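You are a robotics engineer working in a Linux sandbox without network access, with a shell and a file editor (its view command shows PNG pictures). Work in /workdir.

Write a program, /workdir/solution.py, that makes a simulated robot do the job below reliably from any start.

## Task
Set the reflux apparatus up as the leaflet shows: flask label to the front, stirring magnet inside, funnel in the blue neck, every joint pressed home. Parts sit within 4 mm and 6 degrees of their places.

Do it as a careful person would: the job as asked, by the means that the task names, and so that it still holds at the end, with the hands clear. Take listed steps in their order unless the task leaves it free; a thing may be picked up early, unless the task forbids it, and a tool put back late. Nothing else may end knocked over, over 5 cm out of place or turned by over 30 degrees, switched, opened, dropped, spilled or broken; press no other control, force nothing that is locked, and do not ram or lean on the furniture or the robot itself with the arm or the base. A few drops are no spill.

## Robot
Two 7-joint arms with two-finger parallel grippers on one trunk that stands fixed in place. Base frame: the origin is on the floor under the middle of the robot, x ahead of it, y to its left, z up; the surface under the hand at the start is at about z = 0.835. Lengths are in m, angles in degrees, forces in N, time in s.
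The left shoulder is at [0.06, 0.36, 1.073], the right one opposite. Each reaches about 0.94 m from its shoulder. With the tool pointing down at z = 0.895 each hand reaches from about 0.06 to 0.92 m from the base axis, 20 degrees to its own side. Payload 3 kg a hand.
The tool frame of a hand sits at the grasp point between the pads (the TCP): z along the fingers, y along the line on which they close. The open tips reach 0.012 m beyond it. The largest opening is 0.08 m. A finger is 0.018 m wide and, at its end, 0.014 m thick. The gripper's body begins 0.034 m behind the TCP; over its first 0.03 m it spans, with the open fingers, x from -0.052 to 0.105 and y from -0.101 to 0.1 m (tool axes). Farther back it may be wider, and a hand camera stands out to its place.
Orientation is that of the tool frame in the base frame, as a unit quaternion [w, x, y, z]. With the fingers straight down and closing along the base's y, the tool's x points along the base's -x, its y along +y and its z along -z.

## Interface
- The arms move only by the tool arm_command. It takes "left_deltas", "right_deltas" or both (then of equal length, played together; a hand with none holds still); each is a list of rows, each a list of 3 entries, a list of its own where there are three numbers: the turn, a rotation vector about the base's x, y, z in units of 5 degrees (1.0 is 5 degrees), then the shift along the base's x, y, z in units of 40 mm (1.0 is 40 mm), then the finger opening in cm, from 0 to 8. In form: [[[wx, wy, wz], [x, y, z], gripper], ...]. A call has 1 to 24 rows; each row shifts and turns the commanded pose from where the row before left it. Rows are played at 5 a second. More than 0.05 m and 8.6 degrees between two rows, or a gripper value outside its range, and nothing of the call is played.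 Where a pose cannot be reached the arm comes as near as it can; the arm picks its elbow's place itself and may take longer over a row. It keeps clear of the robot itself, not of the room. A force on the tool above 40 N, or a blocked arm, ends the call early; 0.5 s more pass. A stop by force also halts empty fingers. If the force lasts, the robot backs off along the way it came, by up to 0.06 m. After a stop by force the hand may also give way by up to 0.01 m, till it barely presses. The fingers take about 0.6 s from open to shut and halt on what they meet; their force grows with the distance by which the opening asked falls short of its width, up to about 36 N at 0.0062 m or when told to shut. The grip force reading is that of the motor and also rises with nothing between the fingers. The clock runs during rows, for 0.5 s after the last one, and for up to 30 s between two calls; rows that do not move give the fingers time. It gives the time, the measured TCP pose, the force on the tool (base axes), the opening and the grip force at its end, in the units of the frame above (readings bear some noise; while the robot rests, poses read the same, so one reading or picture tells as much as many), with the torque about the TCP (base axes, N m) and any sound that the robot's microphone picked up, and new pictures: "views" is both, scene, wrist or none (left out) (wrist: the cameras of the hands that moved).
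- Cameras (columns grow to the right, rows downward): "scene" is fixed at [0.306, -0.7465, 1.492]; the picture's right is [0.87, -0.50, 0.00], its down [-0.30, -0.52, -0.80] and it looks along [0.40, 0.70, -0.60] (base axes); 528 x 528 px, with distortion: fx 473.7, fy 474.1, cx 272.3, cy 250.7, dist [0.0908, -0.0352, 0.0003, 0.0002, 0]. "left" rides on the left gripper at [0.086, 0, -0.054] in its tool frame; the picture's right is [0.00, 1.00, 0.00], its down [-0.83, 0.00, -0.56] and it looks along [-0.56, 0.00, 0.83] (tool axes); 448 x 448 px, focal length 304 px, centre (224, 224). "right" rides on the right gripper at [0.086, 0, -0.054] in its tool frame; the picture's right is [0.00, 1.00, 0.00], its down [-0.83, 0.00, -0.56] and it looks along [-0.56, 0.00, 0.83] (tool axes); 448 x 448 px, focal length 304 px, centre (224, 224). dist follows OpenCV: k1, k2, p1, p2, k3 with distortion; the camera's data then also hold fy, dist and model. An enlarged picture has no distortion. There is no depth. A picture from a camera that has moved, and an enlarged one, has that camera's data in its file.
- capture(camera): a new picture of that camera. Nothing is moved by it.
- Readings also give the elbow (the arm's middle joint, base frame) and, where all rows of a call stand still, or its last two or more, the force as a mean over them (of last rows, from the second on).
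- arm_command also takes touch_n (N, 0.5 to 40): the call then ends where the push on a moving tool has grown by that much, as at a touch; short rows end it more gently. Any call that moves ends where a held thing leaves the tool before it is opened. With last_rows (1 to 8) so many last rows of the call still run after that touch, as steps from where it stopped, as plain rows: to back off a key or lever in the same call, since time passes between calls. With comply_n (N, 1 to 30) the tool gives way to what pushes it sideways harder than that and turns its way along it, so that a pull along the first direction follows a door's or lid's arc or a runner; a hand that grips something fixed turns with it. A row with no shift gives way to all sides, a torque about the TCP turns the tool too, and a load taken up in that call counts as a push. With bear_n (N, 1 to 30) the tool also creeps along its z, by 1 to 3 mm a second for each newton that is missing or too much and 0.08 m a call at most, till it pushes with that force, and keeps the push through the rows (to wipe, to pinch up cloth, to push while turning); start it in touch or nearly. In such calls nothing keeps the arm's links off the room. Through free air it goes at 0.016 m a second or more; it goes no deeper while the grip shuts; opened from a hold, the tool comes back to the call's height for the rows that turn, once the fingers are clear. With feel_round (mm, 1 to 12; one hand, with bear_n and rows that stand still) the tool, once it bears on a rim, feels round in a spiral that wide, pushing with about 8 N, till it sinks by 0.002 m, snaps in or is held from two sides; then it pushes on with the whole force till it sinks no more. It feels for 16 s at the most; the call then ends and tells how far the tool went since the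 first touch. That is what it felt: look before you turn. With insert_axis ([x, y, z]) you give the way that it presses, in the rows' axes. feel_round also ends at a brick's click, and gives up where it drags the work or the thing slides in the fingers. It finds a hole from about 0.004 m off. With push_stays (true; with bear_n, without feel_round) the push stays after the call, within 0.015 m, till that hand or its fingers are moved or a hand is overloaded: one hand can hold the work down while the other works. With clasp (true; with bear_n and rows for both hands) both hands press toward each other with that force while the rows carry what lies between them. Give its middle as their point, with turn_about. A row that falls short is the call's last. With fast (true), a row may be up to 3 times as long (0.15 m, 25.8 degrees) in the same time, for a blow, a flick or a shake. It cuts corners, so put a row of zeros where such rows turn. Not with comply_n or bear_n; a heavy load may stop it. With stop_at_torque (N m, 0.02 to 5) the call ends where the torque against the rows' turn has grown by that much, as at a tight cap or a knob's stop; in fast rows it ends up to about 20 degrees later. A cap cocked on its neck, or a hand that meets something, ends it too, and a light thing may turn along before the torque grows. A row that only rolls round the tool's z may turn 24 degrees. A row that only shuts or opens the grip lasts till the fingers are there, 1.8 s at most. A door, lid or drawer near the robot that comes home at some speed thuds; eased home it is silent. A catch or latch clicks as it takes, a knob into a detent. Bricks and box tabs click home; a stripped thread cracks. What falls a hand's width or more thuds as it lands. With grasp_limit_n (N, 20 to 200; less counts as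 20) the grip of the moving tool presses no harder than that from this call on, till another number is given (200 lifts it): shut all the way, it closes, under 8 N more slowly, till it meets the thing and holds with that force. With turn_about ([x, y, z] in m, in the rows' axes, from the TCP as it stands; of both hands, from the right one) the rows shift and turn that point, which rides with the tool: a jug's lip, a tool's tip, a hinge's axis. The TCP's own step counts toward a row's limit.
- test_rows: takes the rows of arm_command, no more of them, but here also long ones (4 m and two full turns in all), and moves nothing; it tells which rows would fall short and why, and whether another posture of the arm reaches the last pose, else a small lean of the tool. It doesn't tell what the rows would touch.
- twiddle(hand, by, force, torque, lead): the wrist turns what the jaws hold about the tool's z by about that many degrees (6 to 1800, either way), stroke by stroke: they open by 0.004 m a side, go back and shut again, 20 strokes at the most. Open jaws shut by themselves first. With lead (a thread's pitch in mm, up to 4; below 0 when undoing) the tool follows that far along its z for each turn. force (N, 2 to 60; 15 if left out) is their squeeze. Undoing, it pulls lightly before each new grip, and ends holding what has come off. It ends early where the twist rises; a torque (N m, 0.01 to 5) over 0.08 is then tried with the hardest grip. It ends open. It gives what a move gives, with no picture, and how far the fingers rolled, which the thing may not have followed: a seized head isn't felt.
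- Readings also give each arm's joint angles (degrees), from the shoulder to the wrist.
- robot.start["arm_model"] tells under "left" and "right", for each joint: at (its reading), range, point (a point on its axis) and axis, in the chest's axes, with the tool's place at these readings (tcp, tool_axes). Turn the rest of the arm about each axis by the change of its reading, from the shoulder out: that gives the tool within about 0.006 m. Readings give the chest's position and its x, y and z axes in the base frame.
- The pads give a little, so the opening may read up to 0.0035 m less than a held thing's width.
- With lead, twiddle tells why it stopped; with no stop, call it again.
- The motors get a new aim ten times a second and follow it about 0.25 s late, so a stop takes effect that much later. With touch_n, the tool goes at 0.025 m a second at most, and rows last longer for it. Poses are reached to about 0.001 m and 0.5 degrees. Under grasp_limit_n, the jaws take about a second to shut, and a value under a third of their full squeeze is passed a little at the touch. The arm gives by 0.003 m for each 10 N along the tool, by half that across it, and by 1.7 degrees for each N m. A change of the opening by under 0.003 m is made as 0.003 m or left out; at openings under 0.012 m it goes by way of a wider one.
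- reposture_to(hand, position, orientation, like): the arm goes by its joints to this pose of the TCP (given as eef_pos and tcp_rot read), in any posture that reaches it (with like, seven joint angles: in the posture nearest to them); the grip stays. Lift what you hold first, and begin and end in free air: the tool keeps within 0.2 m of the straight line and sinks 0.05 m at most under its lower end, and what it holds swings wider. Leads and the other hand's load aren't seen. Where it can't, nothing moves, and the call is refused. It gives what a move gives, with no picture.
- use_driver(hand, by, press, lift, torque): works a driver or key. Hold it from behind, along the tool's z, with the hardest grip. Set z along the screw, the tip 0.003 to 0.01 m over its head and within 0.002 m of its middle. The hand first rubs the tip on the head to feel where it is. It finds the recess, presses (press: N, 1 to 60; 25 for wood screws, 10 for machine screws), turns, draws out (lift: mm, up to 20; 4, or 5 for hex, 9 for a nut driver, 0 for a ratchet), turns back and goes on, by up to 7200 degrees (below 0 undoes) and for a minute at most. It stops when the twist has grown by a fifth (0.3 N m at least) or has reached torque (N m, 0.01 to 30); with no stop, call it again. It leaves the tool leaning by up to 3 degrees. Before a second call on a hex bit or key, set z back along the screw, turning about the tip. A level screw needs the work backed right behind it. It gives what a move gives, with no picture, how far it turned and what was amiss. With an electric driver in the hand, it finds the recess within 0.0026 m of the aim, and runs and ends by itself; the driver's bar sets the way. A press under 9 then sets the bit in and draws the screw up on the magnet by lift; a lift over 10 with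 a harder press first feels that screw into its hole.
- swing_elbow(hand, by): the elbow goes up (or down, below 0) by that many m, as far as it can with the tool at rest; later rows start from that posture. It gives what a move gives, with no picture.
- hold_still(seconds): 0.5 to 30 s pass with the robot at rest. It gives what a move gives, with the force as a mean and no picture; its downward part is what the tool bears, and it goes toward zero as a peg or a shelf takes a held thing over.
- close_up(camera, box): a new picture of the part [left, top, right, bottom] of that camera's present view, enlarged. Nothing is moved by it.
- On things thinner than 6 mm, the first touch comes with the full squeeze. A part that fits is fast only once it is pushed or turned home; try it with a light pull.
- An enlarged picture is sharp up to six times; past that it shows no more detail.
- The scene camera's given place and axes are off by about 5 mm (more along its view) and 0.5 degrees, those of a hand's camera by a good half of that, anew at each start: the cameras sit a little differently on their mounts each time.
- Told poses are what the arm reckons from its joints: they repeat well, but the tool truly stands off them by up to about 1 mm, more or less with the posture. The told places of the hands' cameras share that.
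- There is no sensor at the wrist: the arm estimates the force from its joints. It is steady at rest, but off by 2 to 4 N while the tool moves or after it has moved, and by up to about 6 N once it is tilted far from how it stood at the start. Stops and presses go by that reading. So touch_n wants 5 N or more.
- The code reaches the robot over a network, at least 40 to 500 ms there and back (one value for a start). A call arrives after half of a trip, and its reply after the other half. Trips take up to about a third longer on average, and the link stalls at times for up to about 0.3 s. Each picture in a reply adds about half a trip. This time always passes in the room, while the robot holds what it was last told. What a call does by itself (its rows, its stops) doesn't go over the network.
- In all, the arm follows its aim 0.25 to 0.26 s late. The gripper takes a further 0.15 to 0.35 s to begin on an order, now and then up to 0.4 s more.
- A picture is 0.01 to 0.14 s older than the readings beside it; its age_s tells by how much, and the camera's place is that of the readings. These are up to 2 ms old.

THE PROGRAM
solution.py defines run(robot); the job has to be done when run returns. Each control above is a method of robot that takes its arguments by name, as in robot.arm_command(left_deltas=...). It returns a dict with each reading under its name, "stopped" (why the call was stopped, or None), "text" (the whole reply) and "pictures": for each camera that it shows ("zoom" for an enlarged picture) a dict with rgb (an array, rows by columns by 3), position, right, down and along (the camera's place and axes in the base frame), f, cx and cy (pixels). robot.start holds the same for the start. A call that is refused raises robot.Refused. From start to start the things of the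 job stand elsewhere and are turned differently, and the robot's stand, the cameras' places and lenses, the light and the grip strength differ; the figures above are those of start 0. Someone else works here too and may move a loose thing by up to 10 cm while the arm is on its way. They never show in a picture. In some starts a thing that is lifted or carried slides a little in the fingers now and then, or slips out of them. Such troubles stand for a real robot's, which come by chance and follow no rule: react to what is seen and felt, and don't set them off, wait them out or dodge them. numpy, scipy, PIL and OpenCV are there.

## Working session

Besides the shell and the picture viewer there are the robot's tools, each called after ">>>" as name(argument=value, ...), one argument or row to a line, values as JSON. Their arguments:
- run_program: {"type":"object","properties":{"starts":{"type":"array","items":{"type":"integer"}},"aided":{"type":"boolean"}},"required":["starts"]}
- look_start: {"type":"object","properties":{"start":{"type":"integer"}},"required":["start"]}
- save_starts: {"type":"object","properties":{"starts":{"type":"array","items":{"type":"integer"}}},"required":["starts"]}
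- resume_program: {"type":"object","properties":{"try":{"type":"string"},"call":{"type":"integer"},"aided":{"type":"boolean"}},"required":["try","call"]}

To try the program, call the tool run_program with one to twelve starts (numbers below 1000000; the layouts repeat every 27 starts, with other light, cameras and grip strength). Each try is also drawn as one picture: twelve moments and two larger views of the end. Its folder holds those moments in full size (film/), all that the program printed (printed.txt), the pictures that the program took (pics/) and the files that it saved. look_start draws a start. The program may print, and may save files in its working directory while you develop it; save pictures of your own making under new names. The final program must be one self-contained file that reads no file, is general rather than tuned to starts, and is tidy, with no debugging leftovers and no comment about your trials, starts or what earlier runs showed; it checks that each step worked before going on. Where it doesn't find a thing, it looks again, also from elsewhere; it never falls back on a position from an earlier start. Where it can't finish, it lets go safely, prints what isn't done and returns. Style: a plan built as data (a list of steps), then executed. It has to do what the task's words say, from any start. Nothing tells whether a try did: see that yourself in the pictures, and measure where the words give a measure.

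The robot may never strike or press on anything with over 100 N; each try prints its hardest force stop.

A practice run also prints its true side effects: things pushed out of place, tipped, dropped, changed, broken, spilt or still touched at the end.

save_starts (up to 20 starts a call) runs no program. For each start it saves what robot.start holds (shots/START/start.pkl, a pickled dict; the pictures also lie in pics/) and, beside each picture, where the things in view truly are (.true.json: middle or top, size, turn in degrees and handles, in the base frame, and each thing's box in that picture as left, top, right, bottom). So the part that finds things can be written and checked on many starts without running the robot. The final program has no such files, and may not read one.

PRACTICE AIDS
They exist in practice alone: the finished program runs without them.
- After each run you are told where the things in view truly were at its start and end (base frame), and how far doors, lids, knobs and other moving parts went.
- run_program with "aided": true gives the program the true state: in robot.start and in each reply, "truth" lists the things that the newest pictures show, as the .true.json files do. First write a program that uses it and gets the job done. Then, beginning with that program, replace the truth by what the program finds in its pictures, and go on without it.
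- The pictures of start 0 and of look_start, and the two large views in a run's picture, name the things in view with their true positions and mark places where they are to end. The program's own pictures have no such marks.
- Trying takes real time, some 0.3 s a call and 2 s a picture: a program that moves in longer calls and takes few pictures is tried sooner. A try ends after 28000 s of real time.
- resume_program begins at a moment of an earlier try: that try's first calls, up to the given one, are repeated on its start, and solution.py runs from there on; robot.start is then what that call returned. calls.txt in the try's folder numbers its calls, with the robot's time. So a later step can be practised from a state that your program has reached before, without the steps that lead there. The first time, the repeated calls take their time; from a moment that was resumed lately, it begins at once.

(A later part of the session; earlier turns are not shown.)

```bash
cd /workdir; wc -l src/*; cat src/j_job.py
```

```text
   298 src/a_geom.py
   224 src/b_parts.py
   272 src/c_fit.py
   461 src/d_find.py
   122 src/e_arm.py
   108 src/f_world.py
   450 src/g_plan.py
   176 src/h_rig.py
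   289 src/i_bench.py
   558 src/j_job.py
  2958 total


# ---------------------------------------------------------------- the job

GATE = 15 * MM
TOUCH, PRESS, LEAN = 8.0, 30.0, 0.6
UNLOCKED = ("block", "dial", "magnet")
SETBACKS = (Trouble, LookupError, ValueError)  # The last two come of a part that is struck off and of a fit that breaks down.


def bearers(name):
    """The joints that bear a push on a part, from the flask's up to its own."""
    return [] if name in UNLOCKED else [*bearers(PARTS[name].host), name]


def seat_in(world, name):
    """Where a part belongs; for the magnet, where it is let go."""
    front = world.pose("block")[:3, 0] - EX if name in ("flask", "dial") else world.pose("flask")[:3, 0]
    return frame(axes_from(EZ, front) @ turn(EX, 90 * (name == "magnet")),
                 apply(world.pose(PARTS[name].host), PARTS[name].seat[:3, 3]))


class Job(Bench):
    """The handling of the parts."""

    def __init__(self, robot):
        super().__init__(robot)
        self.site = self.source = None
        self.retries = collections.Counter()
        self.failed, self.doubtful = [], []

    def creep(self, hand, goal, slack):
        """Move gently to a pose. Gives whether the tool came within the slack of it before it touched anything."""
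        reply = self.rig.move(hand, goal, 0.01, gently=6 * MM, touch_n=TOUCH)
        return not reply["stopped"] or separation(self.rig.tool(hand), goal)[0] < slack

    def descend(self, hand, name, goal, slack=4 * MM):
        """Creep from the present pose to one at a part; where something is in the way, go back."""
        start = self.rig.aim[hand]
        if not self.creep(hand, goal, slack):
            self.rig.move(hand, start)
            self.lost.add(name)
            raise Trouble(f"something is in the way at the {name}")

    def take(self, name, hold):
        """Pick a part up."""
        hand, before = hold.hand, self.world.pose(name)
        self.failed.append(hold.tool)
        self.park(OTHER[hand])
        self.rig.grip(hand, hold.opening)
        self.go(hand, shifted(hold.tool, hold.away), hold.q)
        views = self.confirm(hand, name)
        for share in (0.45, 0):
            T = self.world.pose(name)
            tool = carried(name, before, T) @ hold.tool
            grasp = only(inverse(T) @ tool, hold.width)
            hover = shifted(tool, hold.away)
            if angle_between(before[:3, 2], T[:3, 2]) > 30 or not self.planner.holds(
                    name, T, grasp, self.world, hold.rise, [hand], -0.3 * MM):
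                self.rig.move(hand, shifted(hold.tool, hold.away))
                raise Replan
            if share:
                if separation(hover, self.rig.aim[hand])[0] > 2 * MM:
                    self.rig.move(hand, hover)
                self.rig.move(hand, shifted(tool, share * hold.away), rest=1)
                self.confirm(hand, name, earlier=views)
        self.descend(hand, name, tool)
        try:
            self.confirm(hand, name, 1.5 * MM)
            seen = self.world.pose(name)
            stray = apply(carried(name, T, seen), tool[:3, 3]) - tool[:3, 3]
            if norm(stray) > 5 * MM:
                raise Trouble(f"the {name} has moved")
            if norm(stray) > 2 * MM and abs(T[2, 2]) > 0.7:
                self.creep(hand, shifted(tool, stray * (1, 1, 0)), 0)
                T = shifted(T, stray * (1, 1, 0))
            width = self.rig.grip(hand, 0, grasp_limit_n=200)
            if not 1.5 * MM < width < hold.width + 4 * MM:
                self.lost.add(name)
                raise Trouble(f"the fingers missed the {name}")
        except Trouble:
            self.rig.grip(hand, hold.opening)
            self.rig.move(hand, hover)
            raise
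        self.held = Held(hand, name, squeezed(inverse(T) @ self.rig.tool(hand)), width + 2 * MM)
        self.source = hold._replace(tool=self.rig.tool(hand))
        del self.world.things[name]
        self.rig.move(hand, shifted(self.rig.aim[hand], hold.rise * EZ), 0.01, rest=1)
        self.check_grip()
        self.failed.pop()
        if name not in SOFT:
            self.fit_held([self.look_at(hand, name, self.held_pose())])

    def check_grip(self):
        """See that the held part is still between the fingers; else it is lost."""
        if self.held and self.rig.width(self.held.hand) < 0.5 * self.held.width - 1.5 * MM + 1.5 * MM * (self.held.width < 0.01):
            name, T = self.held.name, self.held_pose()
            self.held = None
            self.world.put(name, shifted(T, (TABLE - apply(T, PARTS[name].shape.skin(0.008))[:, 2].min()) * EZ))
            self.lost.add(name)
            raise Trouble(f"the {name} has slipped out of the fingers")

    def let_go(self, hold, T):
        """Open the fingers at a part's new pose and draw the hand away."""
        hand, name = self.held.hand, self.held.name
        self.rig.relax(hand, self.rig.aim[hand])
        self.rig.grip(hand, hold.opening)
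        self.held, self.barred = None, []
        self.world.put(name, T)
        self.rig.move(hand, shifted(self.rig.aim[hand], hold.away), 0.01)

    def ways_to(self, T, rise):
        """The ways to bring the held part to a pose, or to one that is like it."""
        hand, name, grasp, width = self.held
        return self.planner.holds(name, T, as_held(name, grasp, width), self.world, rise, [hand], -0.5 * MM)

    def put_down(self, spot=None, zones=()):
        """Lay the held part on the counter: at this pose if it can be, else where there is room, else where it came from."""
        hand, name = self.held.hand, self.held.name
        self.park(OTHER[hand])
        spots = [pose for pose, _ in self.planner.spots(name, self.held_pose(), self.world.joined(dict(zones)), [hand])]
        holds = (hold for T in (spots if spot is None else [spot, *spots])
                 for hold in self.ways_to(shifted(T, 1.5 * MM * EZ), 0.05)[:1])
        for hold in itertools.chain(itertools.islice(holds, 4), [self.source]):
            with contextlib.suppress(NoWay):
                self.go(hand, shifted(hold.tool, hold.rise * EZ), hold.q)
                break
        else:
            raise Trouble(f"there is no room to put the {name} down")
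        self.check_grip()
        self.creep(hand, shifted(hold.tool, -1.5 * MM * EZ), 0)
        self.let_go(hold, shifted(hold.tool, -1.5 * MM * EZ * (hold is not self.source)) @ inverse(self.held.grasp))
        self.follow_up(hand, name)

    def nudge(self, name, stroke):
        """Press the shut fingertips on a lying part and slide it along."""
        hand, first = stroke.hand, stroke.tools[0]
        self.park(OTHER[hand])
        self.rig.grip(hand, 0)
        self.go(hand, backed(first, HOVER), stroke.q)
        before = self.world.pose(name)
        self.confirm(hand, name)
        T = self.world.pose(name)
        if angle_between(before[:3, 2], T[:3, 2]) > 8:
            raise Replan
        offset = (self.middle(name) - apply(before, PARTS[name].shape.middle)) * (1, 1, 0)
        self.rig.move(hand, backed(shifted(first, offset), 0.03))
        self.descend(hand, name, shifted(first, offset), 8 * MM)
        offset[2] = max(self.rig.aim[hand][2, 3] - first[2, 3], 0) - 4 * MM
        for tool in corners(stroke.tools):
            if self.rig.move(hand, shifted(tool, offset), 0.008, touch_n=15)["stopped"]:
                break
        self.world.put(name, frame(p=offset * (1, 1, 0)) @ tool @ inverse(first) @ before)
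        self.rig.move(hand, backed(self.rig.aim[hand], HOVER), 0.01)
        self.follow_up(hand, name)

    def future(self, name):
        """The world as it will be when it is a part's turn."""
        world = self.world.plus("block", self.world.pose("block") if self.site is None else self.site)
        for other in itertools.takewhile(lambda part: part != name, ORDER):
            if other not in self.tower:
                world.put(other, seat_in(world, other))
        return world

    def picks(self, name, T, spare=False):
        """The ways to pick a part up; those cost more that are like one that has failed."""
        holds = self.planner.picks(name, T, self.world, grasps_of(name, spare))
        offsets = [[separation(hold.tool, tool) for tool in self.failed] for hold in holds]
        return cheapest_first(holds, [sum(0.7 * ramp(angle, 60, 10) for gap, angle in row if gap < 0.02) for row in offsets])

    def fetch(self, name, aside=False, zones=(), waiting=()):
        """Take a part in a grasp that suits its seat, or just move it aside, to a free spot outside of the zones.

        A part that the fingers cannot get at is slid into the open, or its neighbours are moved away.
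        """
        for _ in range(10):
            with contextlib.suppress(Replan):
                if (rest := at_rest(name, self.world.pose(name), self.world)) is not None:
                    self.world.put(name, rest)
                T, future = upright_roll(name, self.world.pose(name)), self.future(name)
                seats = self.planner.holds(name, seat_in(future, name), grasps_of(name), future, PARTS[name].dip + GATE)
                picks = self.picks(name, T)
                pair = None if aside else best_pair(picks, seats)
                if pair and pair[0].cost + pair[1].cost < 2.6:
                    return self.take(name, pair[0])
                hemmed, picks = not picks, picks or self.picks(name, T, True)
                cost, hold, spot = self.planner.relay(name, T, picks, seats, self.world, future, dict(zones))
                if pair and pair[0].cost + pair[1].cost < cost + 1.5:
                    return self.take(name, pair[0])
                slidable = abs(T[2, 2]) < 0.7 and name not in ("flask", "dial")
                if hemmed and slidable and (cost > 8 or hold.cost > 1.6):
                    stroke = self.planner.nudge(name, T, self.world)
                    if stroke and stroke.worth > 1:
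                        self.nudge(name, stroke)
                        continue
                if hold is None:
                    self.make_room(name, zones, waiting)
                    continue
                self.take(name, hold)
                self.put_down(spot, zones)
                if aside:
                    return
        raise Trouble(f"the {name} cannot be taken in a fitting grasp")

    def make_room(self, name, zones, waiting):
        """Move the neighbour that hems a part in most, or else slide the part as far as it goes."""
        def ease(world):
            return min(hold.cost for spare in (False, True)
                       for hold in [*self.planner.picks(name, T, world, grasps_of(name, spare)), Hold(10, *[None] * 9)])
        T, top = self.world.pose(name), self.middle(name) + np.outer([0, 0.05, 0.1], EZ)
        gaps = {other: self.world.only(other).clearance(top, np.array([0.03, 0.08, 0.08]), 0.1)
                for other in self.loose() if other not in (name, *waiting)}
        near = [other for other in gaps if gaps[other] < 0.05]
        stroke = self.planner.nudge(name, T, self.world)
        if near and len(waiting) < 2 and (stroke is None or ease(self.world.without(*near)) < 10):
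            zones = {**dict(zones), "round the " + name: (Balls(top[:1], np.array([0.12])), np.eye(4))}
            worst = min(near, key=lambda other: gaps[other] + ease(self.world.without(other)))
            return self.fetch(worst, True, zones, (*waiting, name))
        if stroke is None:
            self.lost.add(name)
            raise Hemmed(f"the fingers cannot get at the {name}")
        self.nudge(name, stroke)

    def seat_for_held(self):
        """The held part's seat; a part that has no front may stay turned as it is."""
        seat = seat_in(self.world, self.held.name)
        roll = angle_about(seat[:3, 2], seat[:3, 0], self.held_pose()[:3, 0])
        return seat @ frame(turn(EZ, roll * (PARTS[self.held.name].period != 360)))

    def line_up(self, name):
        """Bring a part over its host, and set it right by the other hand's camera. Gives its hold at the seat."""
        if not self.held:
            self.fetch(name)
        hand, rise = self.held.hand, PARTS[name].dip + GATE
        ways = self.ways_to(seat_in(self.world, name), rise)
        if not ways:
            self.put_down()
            raise Replan
        self.park(OTHER[hand])
        self.go(hand, shifted(ways[0].tool, rise * EZ), ways[0].q)
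        self.check_grip()
        self.rig.grip(OTHER[hand], OPEN)
        misses = []
        for stations in self.stations(name, ways[0], self.mouth(name)):
            try:
                for _ in range(4):
                    seen, misses = self.observe(name, stations, self.mouth(name)), []
                    self.check_grip()
                    if not seen:
                        break
                    stations.reverse()
                    distance, angle = separation(self.held_pose(), shifted(self.seat_for_held(), rise * EZ))
                    hold = self.hover(rise)
                    if distance < 4 * MM and angle < 3:
                        return hold
            except NoWay:
                continue
            except Unseen as miss:
                self.barred += [q for _, q in stations[:1]]
                misses.append(miss)
                if len(misses) == 2:
                    break
        if misses:
            self.lost.add("block")
            raise misses[-1]
        return self.hover(rise)

    def hover(self, rise):
        """Set the held part straight over its seat, from close by. Gives its hold at the seat."""
        (hand, name, grasp, width), seat = self.held, self.seat_for_held()
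        ways = self.planner.holds(name, seat, only(grasp, width), self.world, rise, [hand], -MM)
        if not ways or separation(self.held_pose(), seat)[1] > 25:
            raise Replan
        self.rig.move(hand, shifted(ways[0].tool, rise * EZ), 0.01, rest=1)
        return ways[0]

    def mouth(self, name):
        """The middle of the opening that takes a part."""
        return seat_in(self.world, name)[:3, 3] + (PARTS[name].dip - 0.012 * (name == "magnet")) * EZ

    def open_joints(self):
        """How many of the tower's joints have not snapped home, or have popped since."""
        return sum(name not in UNLOCKED for name in self.tower) - sum(self.rig.clicks)

    def insert(self, hold):
        """Find the mouth with the held part's tip, and lower it onto its seat. Gives the force that the tool bears idle."""
        rig, hand, name = self.rig, self.held.hand, self.held.name
        gate, dip, stalls = rig.aim[hand], PARTS[name].dip, 0
        idle = rig.sink(hand, shifted(hold.tool, (dip + 2 * MM) * EZ), inverse(self.held.grasp)[:3, 3])
        for _ in range(12):
            left, push = rig.tool(hand)[2, 3] - hold.tool[2, 3], rig.force(hand)[2] - idle[2]
            entered = left < dip - 3 * MM
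            if left < 2.5 * MM or (entered and left < 6 * MM and (push > 4 or stalls)):
                return idle
            if stalls > 2:
                break
            if stalls and not entered:
                rig.feel(hand)
                stalls += 1
            else:
                drop = left - MM if left < 0.012 else min(left - 6 * MM, 0.04)
                stalls += bool(rig.give_way(hand, idle, drop, touch_n=TOUCH)["stopped"])
            self.check_grip()
        rig.move(hand, gate, 0.01)
        raise Trouble(f"the {name} does not go into the {PARTS[name].host}")

    def press(self, hand, idle, since, gain=1):
        """Push down, harder and harder, till so many more joints are locked than before a given click, and ease off.

        Over a side neck the push leans toward the flask's foot. It ends early where a pop follows a snap.
        """
        rig = self.rig
        start, top = rig.aim[hand], rig.tool(hand)[2, 3]
        foot = seat_in(self.world, "flask")[:3, 3] - start[:3, 3]
        aside = np.hypot(*foot[:2]) > 0.02
        for _ in range(26):
            push, slid, heard = rig.force(hand)[2] - idle[2], top - rig.tool(hand)[2, 3], rig.clicks[since:]
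            if sum(heard) >= gain or (1 in heard and heard[-1] < 0) or push > PRESS - 4 * aside or slid > 0.01:
                break
            lean = aside * LEAN * (push + 4) * foot / foot[2]
            if rig.give_way(hand, idle + lean, (2 if push < 9 else 1.3) * MM)["stopped"]:
                break
        rig.relax(hand, start)

    def install(self, name):
        """Fetch a part and press it home in its host."""
        hold = self.line_up(name)
        hand, gate, since = hold.hand, self.rig.aim[hold.hand], len(self.rig.clicks)
        gain = 1 + (name == "condenser" and self.open_joints() > 0)
        self.press(hand, self.insert(hold), since, gain)
        if sum(self.rig.clicks[since:]) < 1:
            self.doubt(name)
        if 1 not in self.rig.clicks[since:] and self.retries[name] < 2:
            self.retries[name] += 1
            self.rig.move(hand, gate, 0.01)
            raise Trouble(f"the {name} does not snap home")
        self.let_go(hold, self.seat_for_held())
        self.tower.append(name)
        with contextlib.suppress(Trouble):
            self.secure()

    def stand_in(self, name):
        """Fetch a part, lower it into its well and see that it stays there."""
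        hold = self.line_up(name)
        self.insert(hold)
        self.let_go(hold, self.seat_for_held())
        self.confirm(hold.hand, name)
        if not alike(PARTS[name], self.world.pose(name), seat_in(self.world, name), 0.01):
            raise Trouble(f"the {name} does not stand in its well")
        self.tower.append(name)

    def drop_in(self, name):
        """Fetch a part and let it fall into the flask. If it is not seen to arrive there, it must be nowhere else."""
        hold = self.line_up(name)
        bottom = shifted(self.seat_for_held(), -0.14 * EZ)
        eye = OTHER[hold.hand] if self.watch_flask(hold, bottom[:3, 3]) else hold.hand
        self.insert(hold)
        before = self.rig.look(eye, bottom[:3, 3], 0.03)
        self.rig.grip(hold.hand, hold.opening)
        arrived = changed_share(before, self.rig.look(eye, bottom[:3, 3], 0.03)) > 0.01
        self.let_go(hold, bottom)
        if not arrived:
            self.lost.add(name)
            self.find_lost()
            T = self.world.pose(name) if name in self.world.things else bottom
            if separation(T, bottom)[0] > 0.05 and at_rest(name, T, self.world) is not None:
                raise Trouble(f"the {name} has missed the flask")
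            self.world.put(name, bottom)
        self.tower.append(name)

    def doubt(self, name):
        """Note that a joint that bore the work on a part may be open; the flask's gives most easily."""
        self.doubtful = list(dict.fromkeys(["flask", *self.doubtful, *bearers(name)]))

    def secure(self):
        """While a joint is open, press the doubtful ones again in turn. One that stays silent is locked.

        Where the fingers cannot get at the flask, it is pressed by way of the condenser, once that is in.
        """
        for _ in range(14):
            if self.open_joints() <= 0:
                self.doubtful = []
                return
            if not self.doubtful:
                break
            names, since = self.doubtful[:1], len(self.rig.clicks)
            if not self.press_again(names[0]) and names == ["flask"]:
                if "condenser" not in self.tower:
                    return
                names.append("condenser")
                self.press_again("condenser")
            heard = self.rig.clicks[since:]
            self.doubtful = [name for name in self.doubtful if name not in names] + names * bool(heard)
            if -1 in heard:
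                self.doubt(names[-1])
        raise Trouble("a joint has not been heard to snap home")

    def secure_all(self):
        self.doubtful += [name for name in self.tower if name not in (*UNLOCKED, *self.doubtful)]
        self.secure()

    def press_again(self, name):
        """Take hold of a part of the tower and press it down. Gives whether the fingers could get at it."""
        holds = self.planner.holds(name, self.world.pose(name), grasps_of(name), self.world, 0.01)
        for hold in [hold for hold in holds if np.hypot(*hold.grasp[:2, 3]) < 0.02][:12:4]:
            hand, since = hold.hand, len(self.rig.clicks)
            try:
                self.park(OTHER[hand])
                self.rig.grip(hand, hold.opening)
                self.go(hand, shifted(hold.tool, hold.away), hold.q)
            except NoWay:
                continue
            arrived = self.creep(hand, hold.tool, 2 * MM)
            if arrived:
                idle = self.rig.force(hand)
                self.rig.grip(hand, 0, grasp_limit_n=200)
                self.press(hand, idle, since)
                self.rig.grip(hand, hold.opening)
            self.rig.move(hand, shifted(hold.tool, hold.away), 0.01)
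            if arrived:
                return True
        return False

    def block_goal(self):
        """The place for the block, its front toward the robot, for which the fewest parts have to be moved first.

        Gives its pose, the zones to keep free and the parts that lie in its way or that the tower would hem in.
        """
        start, room = self.world.pose("block")[:3, 3], self.world.pose("racks")[:3, 3]
        order = [name for name in ORDER if name in self.loose()]
        picks = {name: self.planner.picks(name, self.world.pose(name), self.world.without("block", *order[:k]))
                 for k, name in enumerate(order)}
        options = []
        for X, Y in grid(0.01, 0.15, 0.24, 0.37, 0.02):
            goal = frame(turn(EZ, 180), room + (X, Y, 0))
            lane = np.linspace(start, goal[:3, 3], 12) + 0.02 * EZ
            zones = {"lane": (Balls(lane, np.r_[np.full(11, 0.095), 0.11]), np.eye(4))}
            tower, blockers = World().plus("block", goal), []
            for name in ORDER:
                if name in picks:
                    skin = self.world.skin(name)
                    roomy = norm(skin - lane[-1]).min() > 0.17
                    if World(zones).clearance(skin) < 0 or not (self.planner.any_free(picks[name], tower) if picks[name] else roomy):
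                        blockers.append(name)
                tower.put(name, seat_in(tower, name))
            tight = self.world.only("racks", "leaflet").clearance(lane[3:], 0.075) < 0
            options.append((len(blockers) + 5 * tight + 8 * abs(goal[0, 3] - 0.68) + 4 * abs(goal[1, 3]), goal, zones, blockers))
        return min(options, key=lambda option: option[0])[1:]

    def set_up(self, name):
        """Clear the way for the block and the arm, and drag the block by its rim to where both hands can work on it."""
        self.site, zones, blockers = self.block_goal()
        strokes = (self.planner.haul(self.world.pose(name), self.site, self.world.without(*gone))
                   for gone in (blockers, self.loose()))
        for stroke in itertools.islice(filter(None, strokes), 1):
            sweep = {"arm": (Balls(*self.rig.arms[stroke.hand].balls(stroke.q)), np.eye(4)),
                     "hand": (hand_shape(round(RIM_OPENING / MM)), stroke.tools[0])}
            blockers += [other for other in self.loose()
                         if other not in blockers and World(sweep).clearance(self.world.skin(other)) < 4 * MM]
            zones.update(sweep)
        for blocker in blockers:
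            with contextlib.suppress(Hemmed):
                self.fetch(blocker, True, zones)
        self.find(name)
        for _ in range(6):
            distance, angle = separation(self.world.pose(name), self.site)
            if distance < 0.02 and angle < 2.5:
                self.site = None
                return
            with contextlib.suppress(Replan):
                self.drag(name, self.planner.haul(self.world.pose(name), self.site, self.world))
        raise Trouble("the block does not come to its place")

    def drag(self, name, stroke):
        if stroke is None:
            raise Trouble("the block cannot be moved")
        hand, before = stroke.hand, self.world.pose(name)
        self.park(OTHER[hand])
        self.rig.grip(hand, RIM_OPENING)
        self.go(hand, backed(stroke.tools[0], HOVER), stroke.q)
        self.confirm(hand, name)
        if separation(before, self.world.pose(name))[0] > 4 * MM:
            raise Replan
        self.descend(hand, name, stroke.tools[0])
        try:
            self.confirm(hand, name)
            if not 0.012 < self.rig.grip(hand, 0, grasp_limit_n=28) < 0.03:
                self.lost.add(name)
                raise Trouble("the fingers missed the block's rim")
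            for tool in stroke.tools[[0, -1]]:
                self.rig.move(hand, shifted(tool, -3 * MM * EZ), 0.008)
            moved = self.rig.tool(hand) @ inverse(stroke.tools[0]) @ before
            self.put(name, frame(axes_from(EZ, moved[:3, 0]), (*moved[:2, 3], before[2, 3])))
        finally:
            self.rig.relax(hand, self.rig.tool(hand))
            self.rig.grip(hand, RIM_OPENING)
            self.rig.move(hand, backed(self.rig.aim[hand], HOVER))
        self.confirm(hand, name, 5 * MM)

    def attempt(self, step):
        """Carry a step out, starting over after each trouble. Gives the last trouble if it was not done."""
        for _ in range(step.tries):
            try:
                self.check_grip()
                if self.held and self.held.name != step.part:
                    self.put_down()
                if step.part:
                    self.find(step.part)
                return step.action(self, *filter(None, [step.part]))
            except SETBACKS as trouble:
                last = trouble
        return last

    def withdraw(self):
        """Put down what is held, and take the hands away."""
        with contextlib.suppress(*SETBACKS):
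            self.check_grip()
            if self.held:
                self.put_down()
        if self.held:
            hand = self.held.hand
            self.creep(hand, shifted(self.rig.aim[hand], (TABLE - self.rig.aim[hand][2, 3]) * EZ), 0)
            self.rig.grip(hand, self.held.width + WIDE)
            self.rig.move(hand, backed(self.rig.aim[hand], HOVER), 0.01)
            self.held = None
        for hand in HANDS:
            with contextlib.suppress(*SETBACKS):
                self.park(hand)


Step = collections.namedtuple("Step", "text action part tries", defaults=(None, 8))
PLAN = [
    Step("find the parts", Job.survey, tries=3),
    Step("set the heating block up", Job.set_up, "block"),
    Step("flask into the block, label to the front", Job.install, "flask"),
    Step("dial thermometer into the block's well", Job.stand_in, "dial"),
    Step("stirring magnet into the flask", Job.drop_in, "magnet"),
    Step("adaptor into the red neck", Job.install, "adaptor"),
    Step("sleeve onto the adaptor", Job.install, "sleeve"),
    Step("stem thermometer through the sleeve", Job.install, "thermometer"),
    Step("funnel into the blue neck", Job.install, "funnel"),
    Step("stopper into the funnel", Job.install, "stopper"),
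    Step("condenser into the middle neck", Job.install, "condenser"),
    Step("drying tube onto the condenser", Job.install, "drying tube"),
    Step("bung into the drying tube", Job.install, "bung"),
    Step("every joint pressed home", Job.secure_all, tries=3),
]
ORDER = [step.part for step in PLAN if step.part not in (None, "block")]


def run(robot):
    job = Job(robot)
    for k, step in enumerate(PLAN):
        trouble = job.attempt(step)
        if trouble:
            print(f"Not done, because {trouble}: " + "; ".join(step.text for step in PLAN[k:]))
            break
    job.withdraw()
```

```bash
cd /workdir; cat src/i_bench.py src/h_rig.py
```

```text
# ---------------------------------------------------------------- keeping track of things

PARK = {hand: frame(DOWN, (0.40, 0.42 * SIDE[hand], 1.2)) for hand in HANDS}
STATIONS = {hand: [frame(turn(EZ, yaw) @ DOWN, (x, y, 1.14)) for x, y, yaw in stations] for hand, stations in (
    ("right", [(0.56, -0.50, 0), (0.56, -0.22, 0), (0.69, -0.10, -90), (0.70, -0.36, -90), (0.70, -0.40, 0),
               (0.70, -0.58, 90), (0.70, -0.30, 90), (0.69, -0.12, 20)]),
    ("left", [(0.56, 0.27, 0), (0.56, 0.0, 0), (0.69, 0.08, 90), (0.70, 0.22, 0), (0.70, 0.36, -90), (0.69, 0.10, -90)]))}
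SURE, PLAUSIBLE, FAINT = 0.42, 0.28, 0.21
SOFT = ("sleeve", "bung")

Held = collections.namedtuple("Held", "hand name grasp width")


def best_fit(name, T, views, world, fit_from, swung=()):
    """The best fit from a pose and its look-alikes. fit_from takes a pose and how much wider to search, 0 to 1.

    Where that is not sure, wider searches have their say, and those from the swung poses.
    """
    fit, flipped = fit_from(T, 0), variants(name, T)[1:]
    rivals = [fit_from(start, 0) for start in flipped]
    if name == "flask" or better(fit, rivals, 0).quality < SURE + 0.1:
        fit = better(fit, [fit_from(T, 1), *(fit_from(start, 0.3) for start in swung)], 0.04)
        rivals += [fit_from(start, 1) for start in flipped]
    fit = better(fit, rivals, 0.08)
    return best_roll(name, fit, views, world, lambda start: fit_from(start, 0))


class Bench:
    """Knows where things are, looks for them again when they have moved, and takes the arms past them."""

    def __init__(self, robot):
        self.rig = Rig(robot)
        self.planner = Planner(self.rig.arms)
        self.world = World()
        self.tower = ["block"]
        self.lost = set()
        self.held = None
        self.barred = []

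    def loose(self):
        return [name for name in PARTS if name in self.world.things and name not in self.tower]

    def middle(self, name):
        return apply(self.world.pose(name), PARTS[name].shape.middle)

    def held_pose(self):
        return self.rig.tool(self.held.hand) @ inverse(self.held.grasp)

    def put(self, name, T):
        """Note a part's pose; the whole tower goes along with any of its parts."""
        if name in self.tower and name in self.world.things:
            change = T @ inverse(self.world.pose(name))
            for other in self.tower:
                self.world.put(other, change @ self.world.pose(other))
        self.world.put(name, T)

    def around(self, hand):
        """All that a hand has to keep clear of."""
        world = self.world.joined(self.rig.body(OTHER[hand]))
        return world.plus(self.held.name, self.held_pose()) if self.held and self.held.hand != hand else world

    def go(self, hand, tool, q):
        """Take a hand, and what it holds, to a pose with about this posture."""
        load = None
        if self.held and self.held.hand == hand:
            skin = PARTS[self.held.name].shape.skin(0.008)
            load = apply(inverse(self.held.grasp), skin[::1 + len(skin) // 200])
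        path = self.planner.route(hand, self.rig.joints(hand), self.rig.arms[hand].follow(q, tool)[0],
                                  self.around(hand).joined(TRUNK), self.rig.width(hand), load)
        if path is None:
            raise NoWay(f"the {hand} hand finds no free way")
        self.rig.travel(hand, path, tool)
        self.rig.move(hand, tool)

    def reach(self, hand, tool):
        """Take a hand to a pose in its easiest posture."""
        (q,), (cost,) = self.planner.postures(hand, self.around(hand), tool[None])
        if not np.isfinite(cost):
            raise NoWay(f"the {hand} hand cannot reach a pose")
        self.go(hand, tool, q)

    def park(self, hand):
        """Take a hand out of the way; the other one goes first where it bars that."""
        if separation(self.rig.tool(hand), PARK[hand])[0] > 0.02:
            try:
                self.reach(hand, PARK[hand])
            except NoWay:
                self.reach(OTHER[hand], PARK[OTHER[hand]])
                self.reach(hand, PARK[hand])

    def survey(self):
        """Look over the whole counter, set the cameras right and find the room and the parts."""
        views, close_ups = [], {hand: [] for hand in HANDS}
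        for hand, stations in STATIONS.items():
            self.rig.move(OTHER[hand], PARK[OTHER[hand]], 0.04)
            for k, station in enumerate(stations):
                self.rig.move(hand, station, 0.04, rest=1)
                views.append((hand, self.rig.look(hand)))
                close_ups[hand] += [self.rig.look(hand, box=box) for box in FINGER_BOXES if k in (1, 2)]
        self.rig.move(hand, PARK[hand], 0.04)
        self.rig.calibrate(views, close_ups)
        views = [view for _, view in views]
        racks = Search(views, World()).racks()
        if racks.quality < 0.3:
            raise Trouble("the racks are not to be seen")
        self.world = World({name: (shape, racks.pose) for name, shape in FURNITURE.items()})
        self.world.things["leaflet"] = (LEAFLET, Search(views, self.world).leaflet().pose)
        self.lost = set(PARTS)
        self.search(list(PARTS), views)
        self.find_lost()

    def search(self, names, views, last=None):
        """Search views for lost parts. One that shows faintly, or seems to lean, stays lost till a closer look agrees."""
        search = Search(views, self.world.without(*names, *(self.tower if "block" in names else ())))
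        for name in names:
            fit, merit = search.block() if name == "block" else search.part(name, last)
            again = name in self.world.things and alike(PARTS[name], fit.pose, self.world.pose(name), 6 * MM)
            settled = last is not None or at_rest(name, fit.pose, self.world) is not None
            if (merit > SURE and settled) or (again and merit > FAINT and fit.quality > SURE):
                self.lost.discard(name)
            if name not in self.lost or (merit > FAINT and name not in self.world.things):
                self.put(name, fit.pose)
                search.world.put(name, fit.pose)
                search.explain(name)

    def search_nearby(self):
        """Look for each lost part round the place where it last was."""
        for name in [name for name in PARTS if name in self.lost and name in self.world.things]:
            last, views = self.world.pose(name), []
            for view in self.views_of(self.middle(name) * (1, 1, 0) + (TABLE + 0.03) * EZ):
                views.append(view)
                if len(views) in (3, 6):
                    self.search([name], views, last)
                if name not in self.lost:
                    break

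    def find_lost(self):
        """Look for the lost parts nearby, and then all over the counter. What is not found is struck off."""
        self.search_nearby()
        if self.lost:
            self.world = self.world.without(*(self.lost - {"block"}))
            self.search([name for name in PARTS if name in self.lost], list(self.views_of_all()))
            self.search_nearby()
            self.world, self.lost = self.world.without(*(self.lost - {"block"})), self.lost & {"block"}

    def find(self, name):
        """Make sure that the block and a part are known."""
        self.lost |= {name, "block"} - set(self.world.things) - {self.held and self.held.name}
        self.find_lost()
        if self.lost or not (self.held or name in self.world.things):
            raise Trouble(f"the {'block' if self.lost else name} is not to be found")

    def free_hands(self):
        return [hand for hand in HANDS if not (self.held and self.held.hand == hand)]

    def views_of(self, centre):
        """Up to six views of a place from all round, taken as they are asked for."""
        hand = max(self.free_hands(), key=lambda hand: SIDE[hand] * centre[1])
        if not self.held:
            self.park(OTHER[hand])
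        self.rig.grip(hand, OPEN)
        world, taken = self.around(hand), []
        costs, bearings, tools, q = self.planner.viewpoints(hand, centre + 0.03 * np.vstack([np.eye(3), -np.eye(3)[:2]]), world,
                                                            screens_for(None, world.without(*self.lost)), (0.28, 0.34), (45, 65))
        while len(taken) < 6 and len(costs) and np.isfinite(costs.min()):
            crowding = sum(ramp(abs(wrap(bearings - bearing)), 110, 0) for bearing in taken)
            k = np.argmin(costs + 3 * crowding + 0.004 * abs(q - self.rig.joints(hand)).max(1))
            costs[abs(q - q[k]).max(1) < 25] = np.inf
            with contextlib.suppress(NoWay):
                self.go(hand, tools[k], q[k])
                taken.append(bearings[k])
                yield self.rig.look(hand)

    def views_of_all(self):
        """Views of the whole counter, each from a little beside the survey's station."""
        for hand in self.free_hands():
            if not self.held:
                self.park(OTHER[hand])
            self.rig.grip(hand, OPEN)
            for station in STATIONS[hand]:
                station = shifted(station, self.planner.rng.uniform(-0.03, 0.03, 3))
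                if self.around(hand).hand_gap(station[None], OPEN)[0] > 0.018:
                    with contextlib.suppress(NoWay):
                        self.reach(hand, station)
                        yield self.rig.look(hand)

    def look_at(self, hand, name, T):
        """A close view of a part at a pose."""
        shape = PARTS[name].shape
        return self.rig.look(hand, apply(T, shape.middle), shape.extent + 0.015)

    def confirm(self, hand, name, shift=2.5 * MM, earlier=()):
        """See that a part, unless it is hidden, is in its place, and note its exact pose; else it is lost. Gives the views."""
        T = self.world.pose(name)
        views = [*earlier, self.look_at(hand, name, T)]
        fit = best_fit(name, T, views, self.world, lambda start, wide: refit(name, start, views, self.world, shift + 4 * MM * wide))
        if len(fit.by_view) and (fit.quality < FAINT or fit.by_view[-1] < FAINT):
            self.lost.add(name)
            raise Trouble(f"the {name} is not where it was")
        if fit.quality > PLAUSIBLE:
            self.put(name, fit.pose)
        return views

    def follow_up(self, hand, name):
        """Find a part that has just been left on the counter; it may have rolled or toppled."""
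        with contextlib.suppress(Trouble):
            self.confirm(hand, name, 5 * MM)
        if at_rest(name, self.world.pose(name), self.world) is None:
            self.lost.add(name)
        self.find_lost()

    def fit_held(self, views):
        """Measure how the held part sits between the pads, about which it may have swung. Gives the fit's quality."""
        hand, name, _, _ = self.held
        T, tool, part = self.held_pose(), self.rig.tool(hand), PARTS[name]
        closing, pivot = tool[:3, 1], apply(tool, PAD * EZ)
        roll = max(roll_error(name, 2.0), 4 * (name == "flask"))

        def fit_from(start, wide):
            scale = 0.5 if name == "magnet" else 1 + 1.5 * wide
            fit = fit_pose(part.shape, start, views, np.multiply((1.4, 2.3, 2.3), scale * MM),
                           [4.5 + 8 * wide, 1.7 + wide, roll], screens_for(name, self.world),
                           axes_from(start[:3, 2], closing), apply(inverse(start), pivot))
            return fit if part.shape.distance(apply(inverse(fit.pose) @ tool, BETWEEN_PADS)).min() < 2 * MM else Fit(start)

        swings = (-40, -30, -20, -10, 10, 20, 30, 40) if part.shape.extent > 0.04 else ()
        fit = best_fit(name, T, views, self.world, fit_from, [turned_about(T, turn(closing, swing), pivot) for swing in swings])
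        if fit.quality > PLAUSIBLE:
            self.held = self.held._replace(grasp=inverse(fit.pose) @ tool)
        return fit.quality

    def in_the_way(self, hold):
        """All that the free hand has to keep clear of while the other one goes to a hold and away from it."""
        shift = hold.tool[:3, 3] - self.rig.tool(hold.hand)[:3, 3]
        offsets = shift / 2, shift, shift + hold.away / 2, shift + hold.away
        return self.around(OTHER[hold.hand]).joined({
            (key, k): (body, shifted(pose, offset))
            for key, (body, pose) in self.rig.body(hold.hand).items() for k, offset in enumerate(offsets)})

    def stations(self, name, hold, mouth):
        """Pairs of viewpoints from which the other hand sees a held part and its host."""
        hand, shape, T = OTHER[self.held.hand], PARTS[name].shape, self.held_pose()
        tip = apply(T, shape.bounds[0] * EZ) if name != "magnet" else T[:3, 3]
        points = np.array([mouth, mouth + 4 * MM * EZ, tip, tip + 8 * MM * EZ, apply(T, shape.middle)])
        screens = screens_for(name, self.around(hand).without(PARTS[name].host, "flask", "block"))
        pointer = None if PARTS[name].pointer is None else (apply(T, PARTS[name].pointer), [*screens, (shape, T)])
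        return self.planner.view_sets(hand, self.rig.joints(hand), points, self.in_the_way(hold), screens, pointer, self.barred)

    def watch_flask(self, hold, place):
        """Bring the free hand's camera to where it sees a place in the flask from above. Gives whether it came there."""
        hand = OTHER[hold.hand]
        screens = [*screens_for("flask", self.around(hand).without("block")), (NECKS, self.world.pose("flask"))]
        points = place + 0.012 * np.array([EX, -EX, EY, -EY, 0 * EZ])
        costs, _, tools, q = self.planner.viewpoints(hand, points, self.in_the_way(hold), screens, (0.3, 0.36), (52, 44))
        for k in np.argsort(costs + 0.004 * abs(q - self.rig.joints(hand)).max(1))[:40:5]:
            with contextlib.suppress(NoWay):
                self.go(hand, tools[k], q[k])
                return True
        return False

    def observe(self, name, stations, mouth):
        """Measure with the other hand's camera how the held part stands over its host. Gives whether that part shows well."""
        hand, host, groups = OTHER[self.held.hand], PARTS[name].host, []
        shape, T = PARTS[name].shape, self.held_pose()
        low, high = mouth - 0.04 * EZ, apply(T, shape.bounds[1] * EZ)
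        radius = max(norm(high - low) / 2 + 0.01, 0.085 * (host in ("block", "flask")))
        for tool, q in stations:
            self.barred.append(q)
            self.go(hand, tool, q)
            self.barred.pop()
            groups.append([self.rig.look(hand, (low + high) / 2, radius)])
            if radius > 0.07 and name != "flask":
                groups[-1].append(self.rig.look(hand, mouth + 0.01 * EZ, 0.035))
        views = [view for group in groups for view in group]
        others = [*screens_for(host, self.world), (shape, T)]
        fit = fit_upright(host, self.world.pose(host), views, others, 3 * MM)
        if fit.quality < FAINT:
            raise Unseen(f"the {host} is not where it was")
        self.put(host, fit.pose)
        for group in groups:
            offset = fit_pose(PARTS[host].shape, fit.pose, group[-1:], [MM, MM, 0.01 * MM], 0.01, others,
                              group[0].pose[:3, :3]).pose[:3, 3] - fit.pose[:3, 3]
            for view in group:
                view.pose = shifted(view.pose, -offset)
        if name not in SOFT:
            views.append(self.look_at(self.held.hand, name, T))
        return self.fit_held(views) > PLAUSIBLE


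# ---------------------------------------------------------------- the robot

OPEN = 0.08
YIELD = 0.2 * MM
FINGER_BOXES = ([10, 290, 160, 440], [288, 290, 438, 440])


class Trouble(Exception):
    """Something did not go as planned; the step may be tried again."""


class NoWay(Trouble):
    """An arm cannot get to a pose; nothing has been touched."""


class Hemmed(Trouble):
    """The fingers cannot get at a part."""


class Unseen(Trouble):
    """A part does not show where it should."""


class Replan(Trouble):
    """A closer look has shown that the move has to be planned anew."""

    def __str__(self):
        return "the plan no longer fits"


class Rig:
    """The robot's readings, cameras and plain motions. clicks: 1 for each joint heard to snap home, -1 for each pop."""

    def __init__(self, robot):
        self.robot, self.readings = robot, dict(robot.start)
        self.arms = {hand: Arm(robot.start, hand) for hand in HANDS}
        self.lenses = {hand: Lens() for hand in HANDS}
        self.aim = {hand: self.tool(hand) for hand in HANDS}
        self.jaws = {hand: OPEN for hand in HANDS}
        self.clicks = []

    def call(self, control, **arguments):
        try:
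            reply = getattr(self.robot, control)(**arguments)
        except self.robot.Refused as refusal:
            raise NoWay(f"{control} was refused ({refusal})") from refusal
        self.readings.update(reply)
        self.clicks += [1 if sound == "snap" else -1 for sound in re.findall("snap|pop", str(reply.get("heard")))]
        return reply

    def tool(self, hand):
        w, x, y, z = self.readings[hand + "_tcp_rot"]
        return frame(Rotation.from_quat([x, y, z, w]).as_matrix(), self.readings[hand + "_eef_pos"])

    def joints(self, hand):
        return np.array(self.readings[hand + "_joint angles"], float)

    def width(self, hand):
        return self.readings[hand + "_grip_width"]

    def force(self, hand):
        return np.array(self.readings[hand + "_ft_force"], float)

    def body(self, hand):
        """One arm and its hand as things to keep clear of."""
        return {hand + " arm": (Balls(*self.arms[hand].balls(self.joints(hand))), np.eye(4)),
                hand + " hand": (hand_shape(2 * round(self.width(hand) / MM / 2)), self.tool(hand))}

    def move(self, hand, goal, step=0.02, rest=0, gently=0.0, **options):
        """Move the tool in a straight line, by so far in a row, and then rest for some rows. Gives the last reply.

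        gently: how much of the way's end to take in very short rows.
        """
        start = self.aim[hand]
        distance, angle = separation(start, goal)
        slow = min(gently / (distance + 1e-9), 0.9)
        counts = int(max(1, np.ceil(distance / step), np.ceil(angle / (200 * step)))), int(np.ceil(slow * distance / (1.5 * MM)))
        spin = np.degrees(rotvec(goal[:3, :3] @ start[:3, :3].T)) / 5
        shift = (goal[:3, 3] - start[:3, 3]) / 0.04
        rows = [[(spin * share / count).tolist(), (shift * share / count).tolist(), self.jaws[hand] * 100]
                for share, count in zip((1 - slow, slow), counts) for _ in range(count)] + self.still(hand) * rest
        for first in range(0, len(rows), 24):
            reply = self.call("arm_command", **{hand + "_deltas": rows[first:first + 24]}, **options)
            if reply["stopped"]:
                self.aim[hand] = self.tool(hand)
                return reply
        self.aim[hand] = goal
        return reply

    def still(self, hand):
        return [[[0, 0, 0], [0, 0, 0], self.jaws[hand] * 100]]

    def grip(self, hand, opening, **options):
        """Open or shut the fingers and give their opening."""
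        self.jaws[hand] = float(np.clip(opening, 0, OPEN))
        self.call("arm_command", **{hand + "_deltas": self.still(hand) * 4}, **options)
        return self.width(hand)

    def sink(self, hand, goal, point):
        """Go down to a pose in short steps, each of which sets right how far a point of the tool has strayed.

        Gives the force that the tool bears idle.
        """
        lead, forces = np.zeros(3), []
        for height in np.multiply((8, 4, 0, 3, 0, 3, 0), MM):
            step = shifted(goal, height * EZ)
            self.move(hand, shifted(step, lead), 0.006, rest=1)
            forces.append(self.force(hand))
            error = (apply(step, point) - apply(self.tool(hand), point)) * (1, 1, 0)
            if height == 0 and norm(error) < 0.5 * MM:
                break
            lead = np.clip(lead + 0.8 * error, -3 * MM, 3 * MM)
        return np.mean(forces, 0)

    def feel(self, hand):
        """Let a held part that bears on a rim feel round for the opening."""
        self.call("arm_command", **{hand + "_deltas": self.still(hand) * 3}, bear_n=7, feel_round=3, insert_axis=[0, 0, -1])
        self.aim[hand] = self.tool(hand)

    def give_way(self, hand, wanted, drop, **options):
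        """Go down by so much, and a little sideways toward where the tool bears the wanted force."""
        aside = np.clip(YIELD * (self.force(hand) - wanted), -MM, MM) * (1, 1, 0)
        return self.move(hand, shifted(self.aim[hand], aside - drop * EZ), 0.006, rest=2, **options)

    def relax(self, hand, pose):
        """Take the push off the tool: aim at a pose, but at the height where the tool is."""
        self.move(hand, shifted(pose, (self.tool(hand)[2, 3] - pose[2, 3]) * EZ), 0.004, rest=1)

    def travel(self, hand, path, goal):
        """Follow a path of postures by the joints, in legs that keep close to it, and end at the goal."""
        arm, at = self.arms[hand], 0
        while at < len(path) - 1:
            to = at + 1
            while to < len(path) - 1 and self.straight(arm, path[at:to + 2]):
                to += 1
            pose = goal if to == len(path) - 1 else arm.pose(path[to])
            reply = self.call("reposture_to", hand=hand, position=pose[:3, 3].tolist(), like=path[to].tolist(),
                              orientation=np.roll(Rotation.from_matrix(pose[:3, :3]).as_quat(), 1).tolist())
            self.aim[hand] = self.tool(hand) if reply["stopped"] else pose
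            if reply["stopped"]:
                raise Trouble(f"the {hand} arm was stopped on its way ({reply['stopped']})")
            at = to

    @staticmethod
    def straight(arm, path):
        """Whether turning the joints evenly from the first posture to the last stays near the ones between."""
        span = path[-1] - path[0]
        even = path[0] + np.clip((path - path[0]) @ span / (span @ span + 1e-9), 0, 1)[:, None] * span
        corners = np.array([(0, 0, 0.05), (0.1, 0.1, -0.06), (0.1, -0.1, -0.06)])
        stray = norm(apply(arm.pose(even), corners) - apply(arm.pose(path), corners))
        return abs(span).max() < 60 and stray.max() < 7 * MM

    def look(self, hand, centre=None, radius=0.0, box=None):
        """A view from a hand's camera: the whole picture, or a close-up of a box or of a ball in the room."""
        if centre is not None:
            x, y, depth = apply(inverse(self.tool(hand) @ MOUNT), centre)
            half = int(np.clip(304 * radius / max(depth, 0.02), 38, 224))
            u, v = np.clip(np.array([x, y]) * 304 / max(depth, 0.02) + 224, half, 448 - half).astype(int).tolist()
            box = [u - half, v - half, u + half, v + half] if half < 200 else None
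        if box:
            picture = self.call("close_up", camera=hand, box=box)["pictures"]["zoom"]
        else:
            picture = self.call("capture", camera=hand)["pictures"][hand]
        fingers = hand_shape(round(self.width(hand) / MM), False), self.tool(hand)
        return View(picture, self.tool(hand)[:3, 3], self.lenses[hand], [fingers, *self.body(OTHER[hand]).values()])

    def calibrate(self, views, close_ups):
        """Find how the hands' cameras truly sit, and set the given views (hand, view) right."""
        for hand in HANDS:
            self.lenses[hand].tcp = find_tcp([view for side, view in views if side == hand], close_ups[hand], self.width(hand))
        for hand, R in find_turns(views, self.lenses).items():
            self.lenses[hand].turn = R
        for hand, view in views:
            view.pose = self.lenses[hand].pose(view.told_axes, view.tcp)
```

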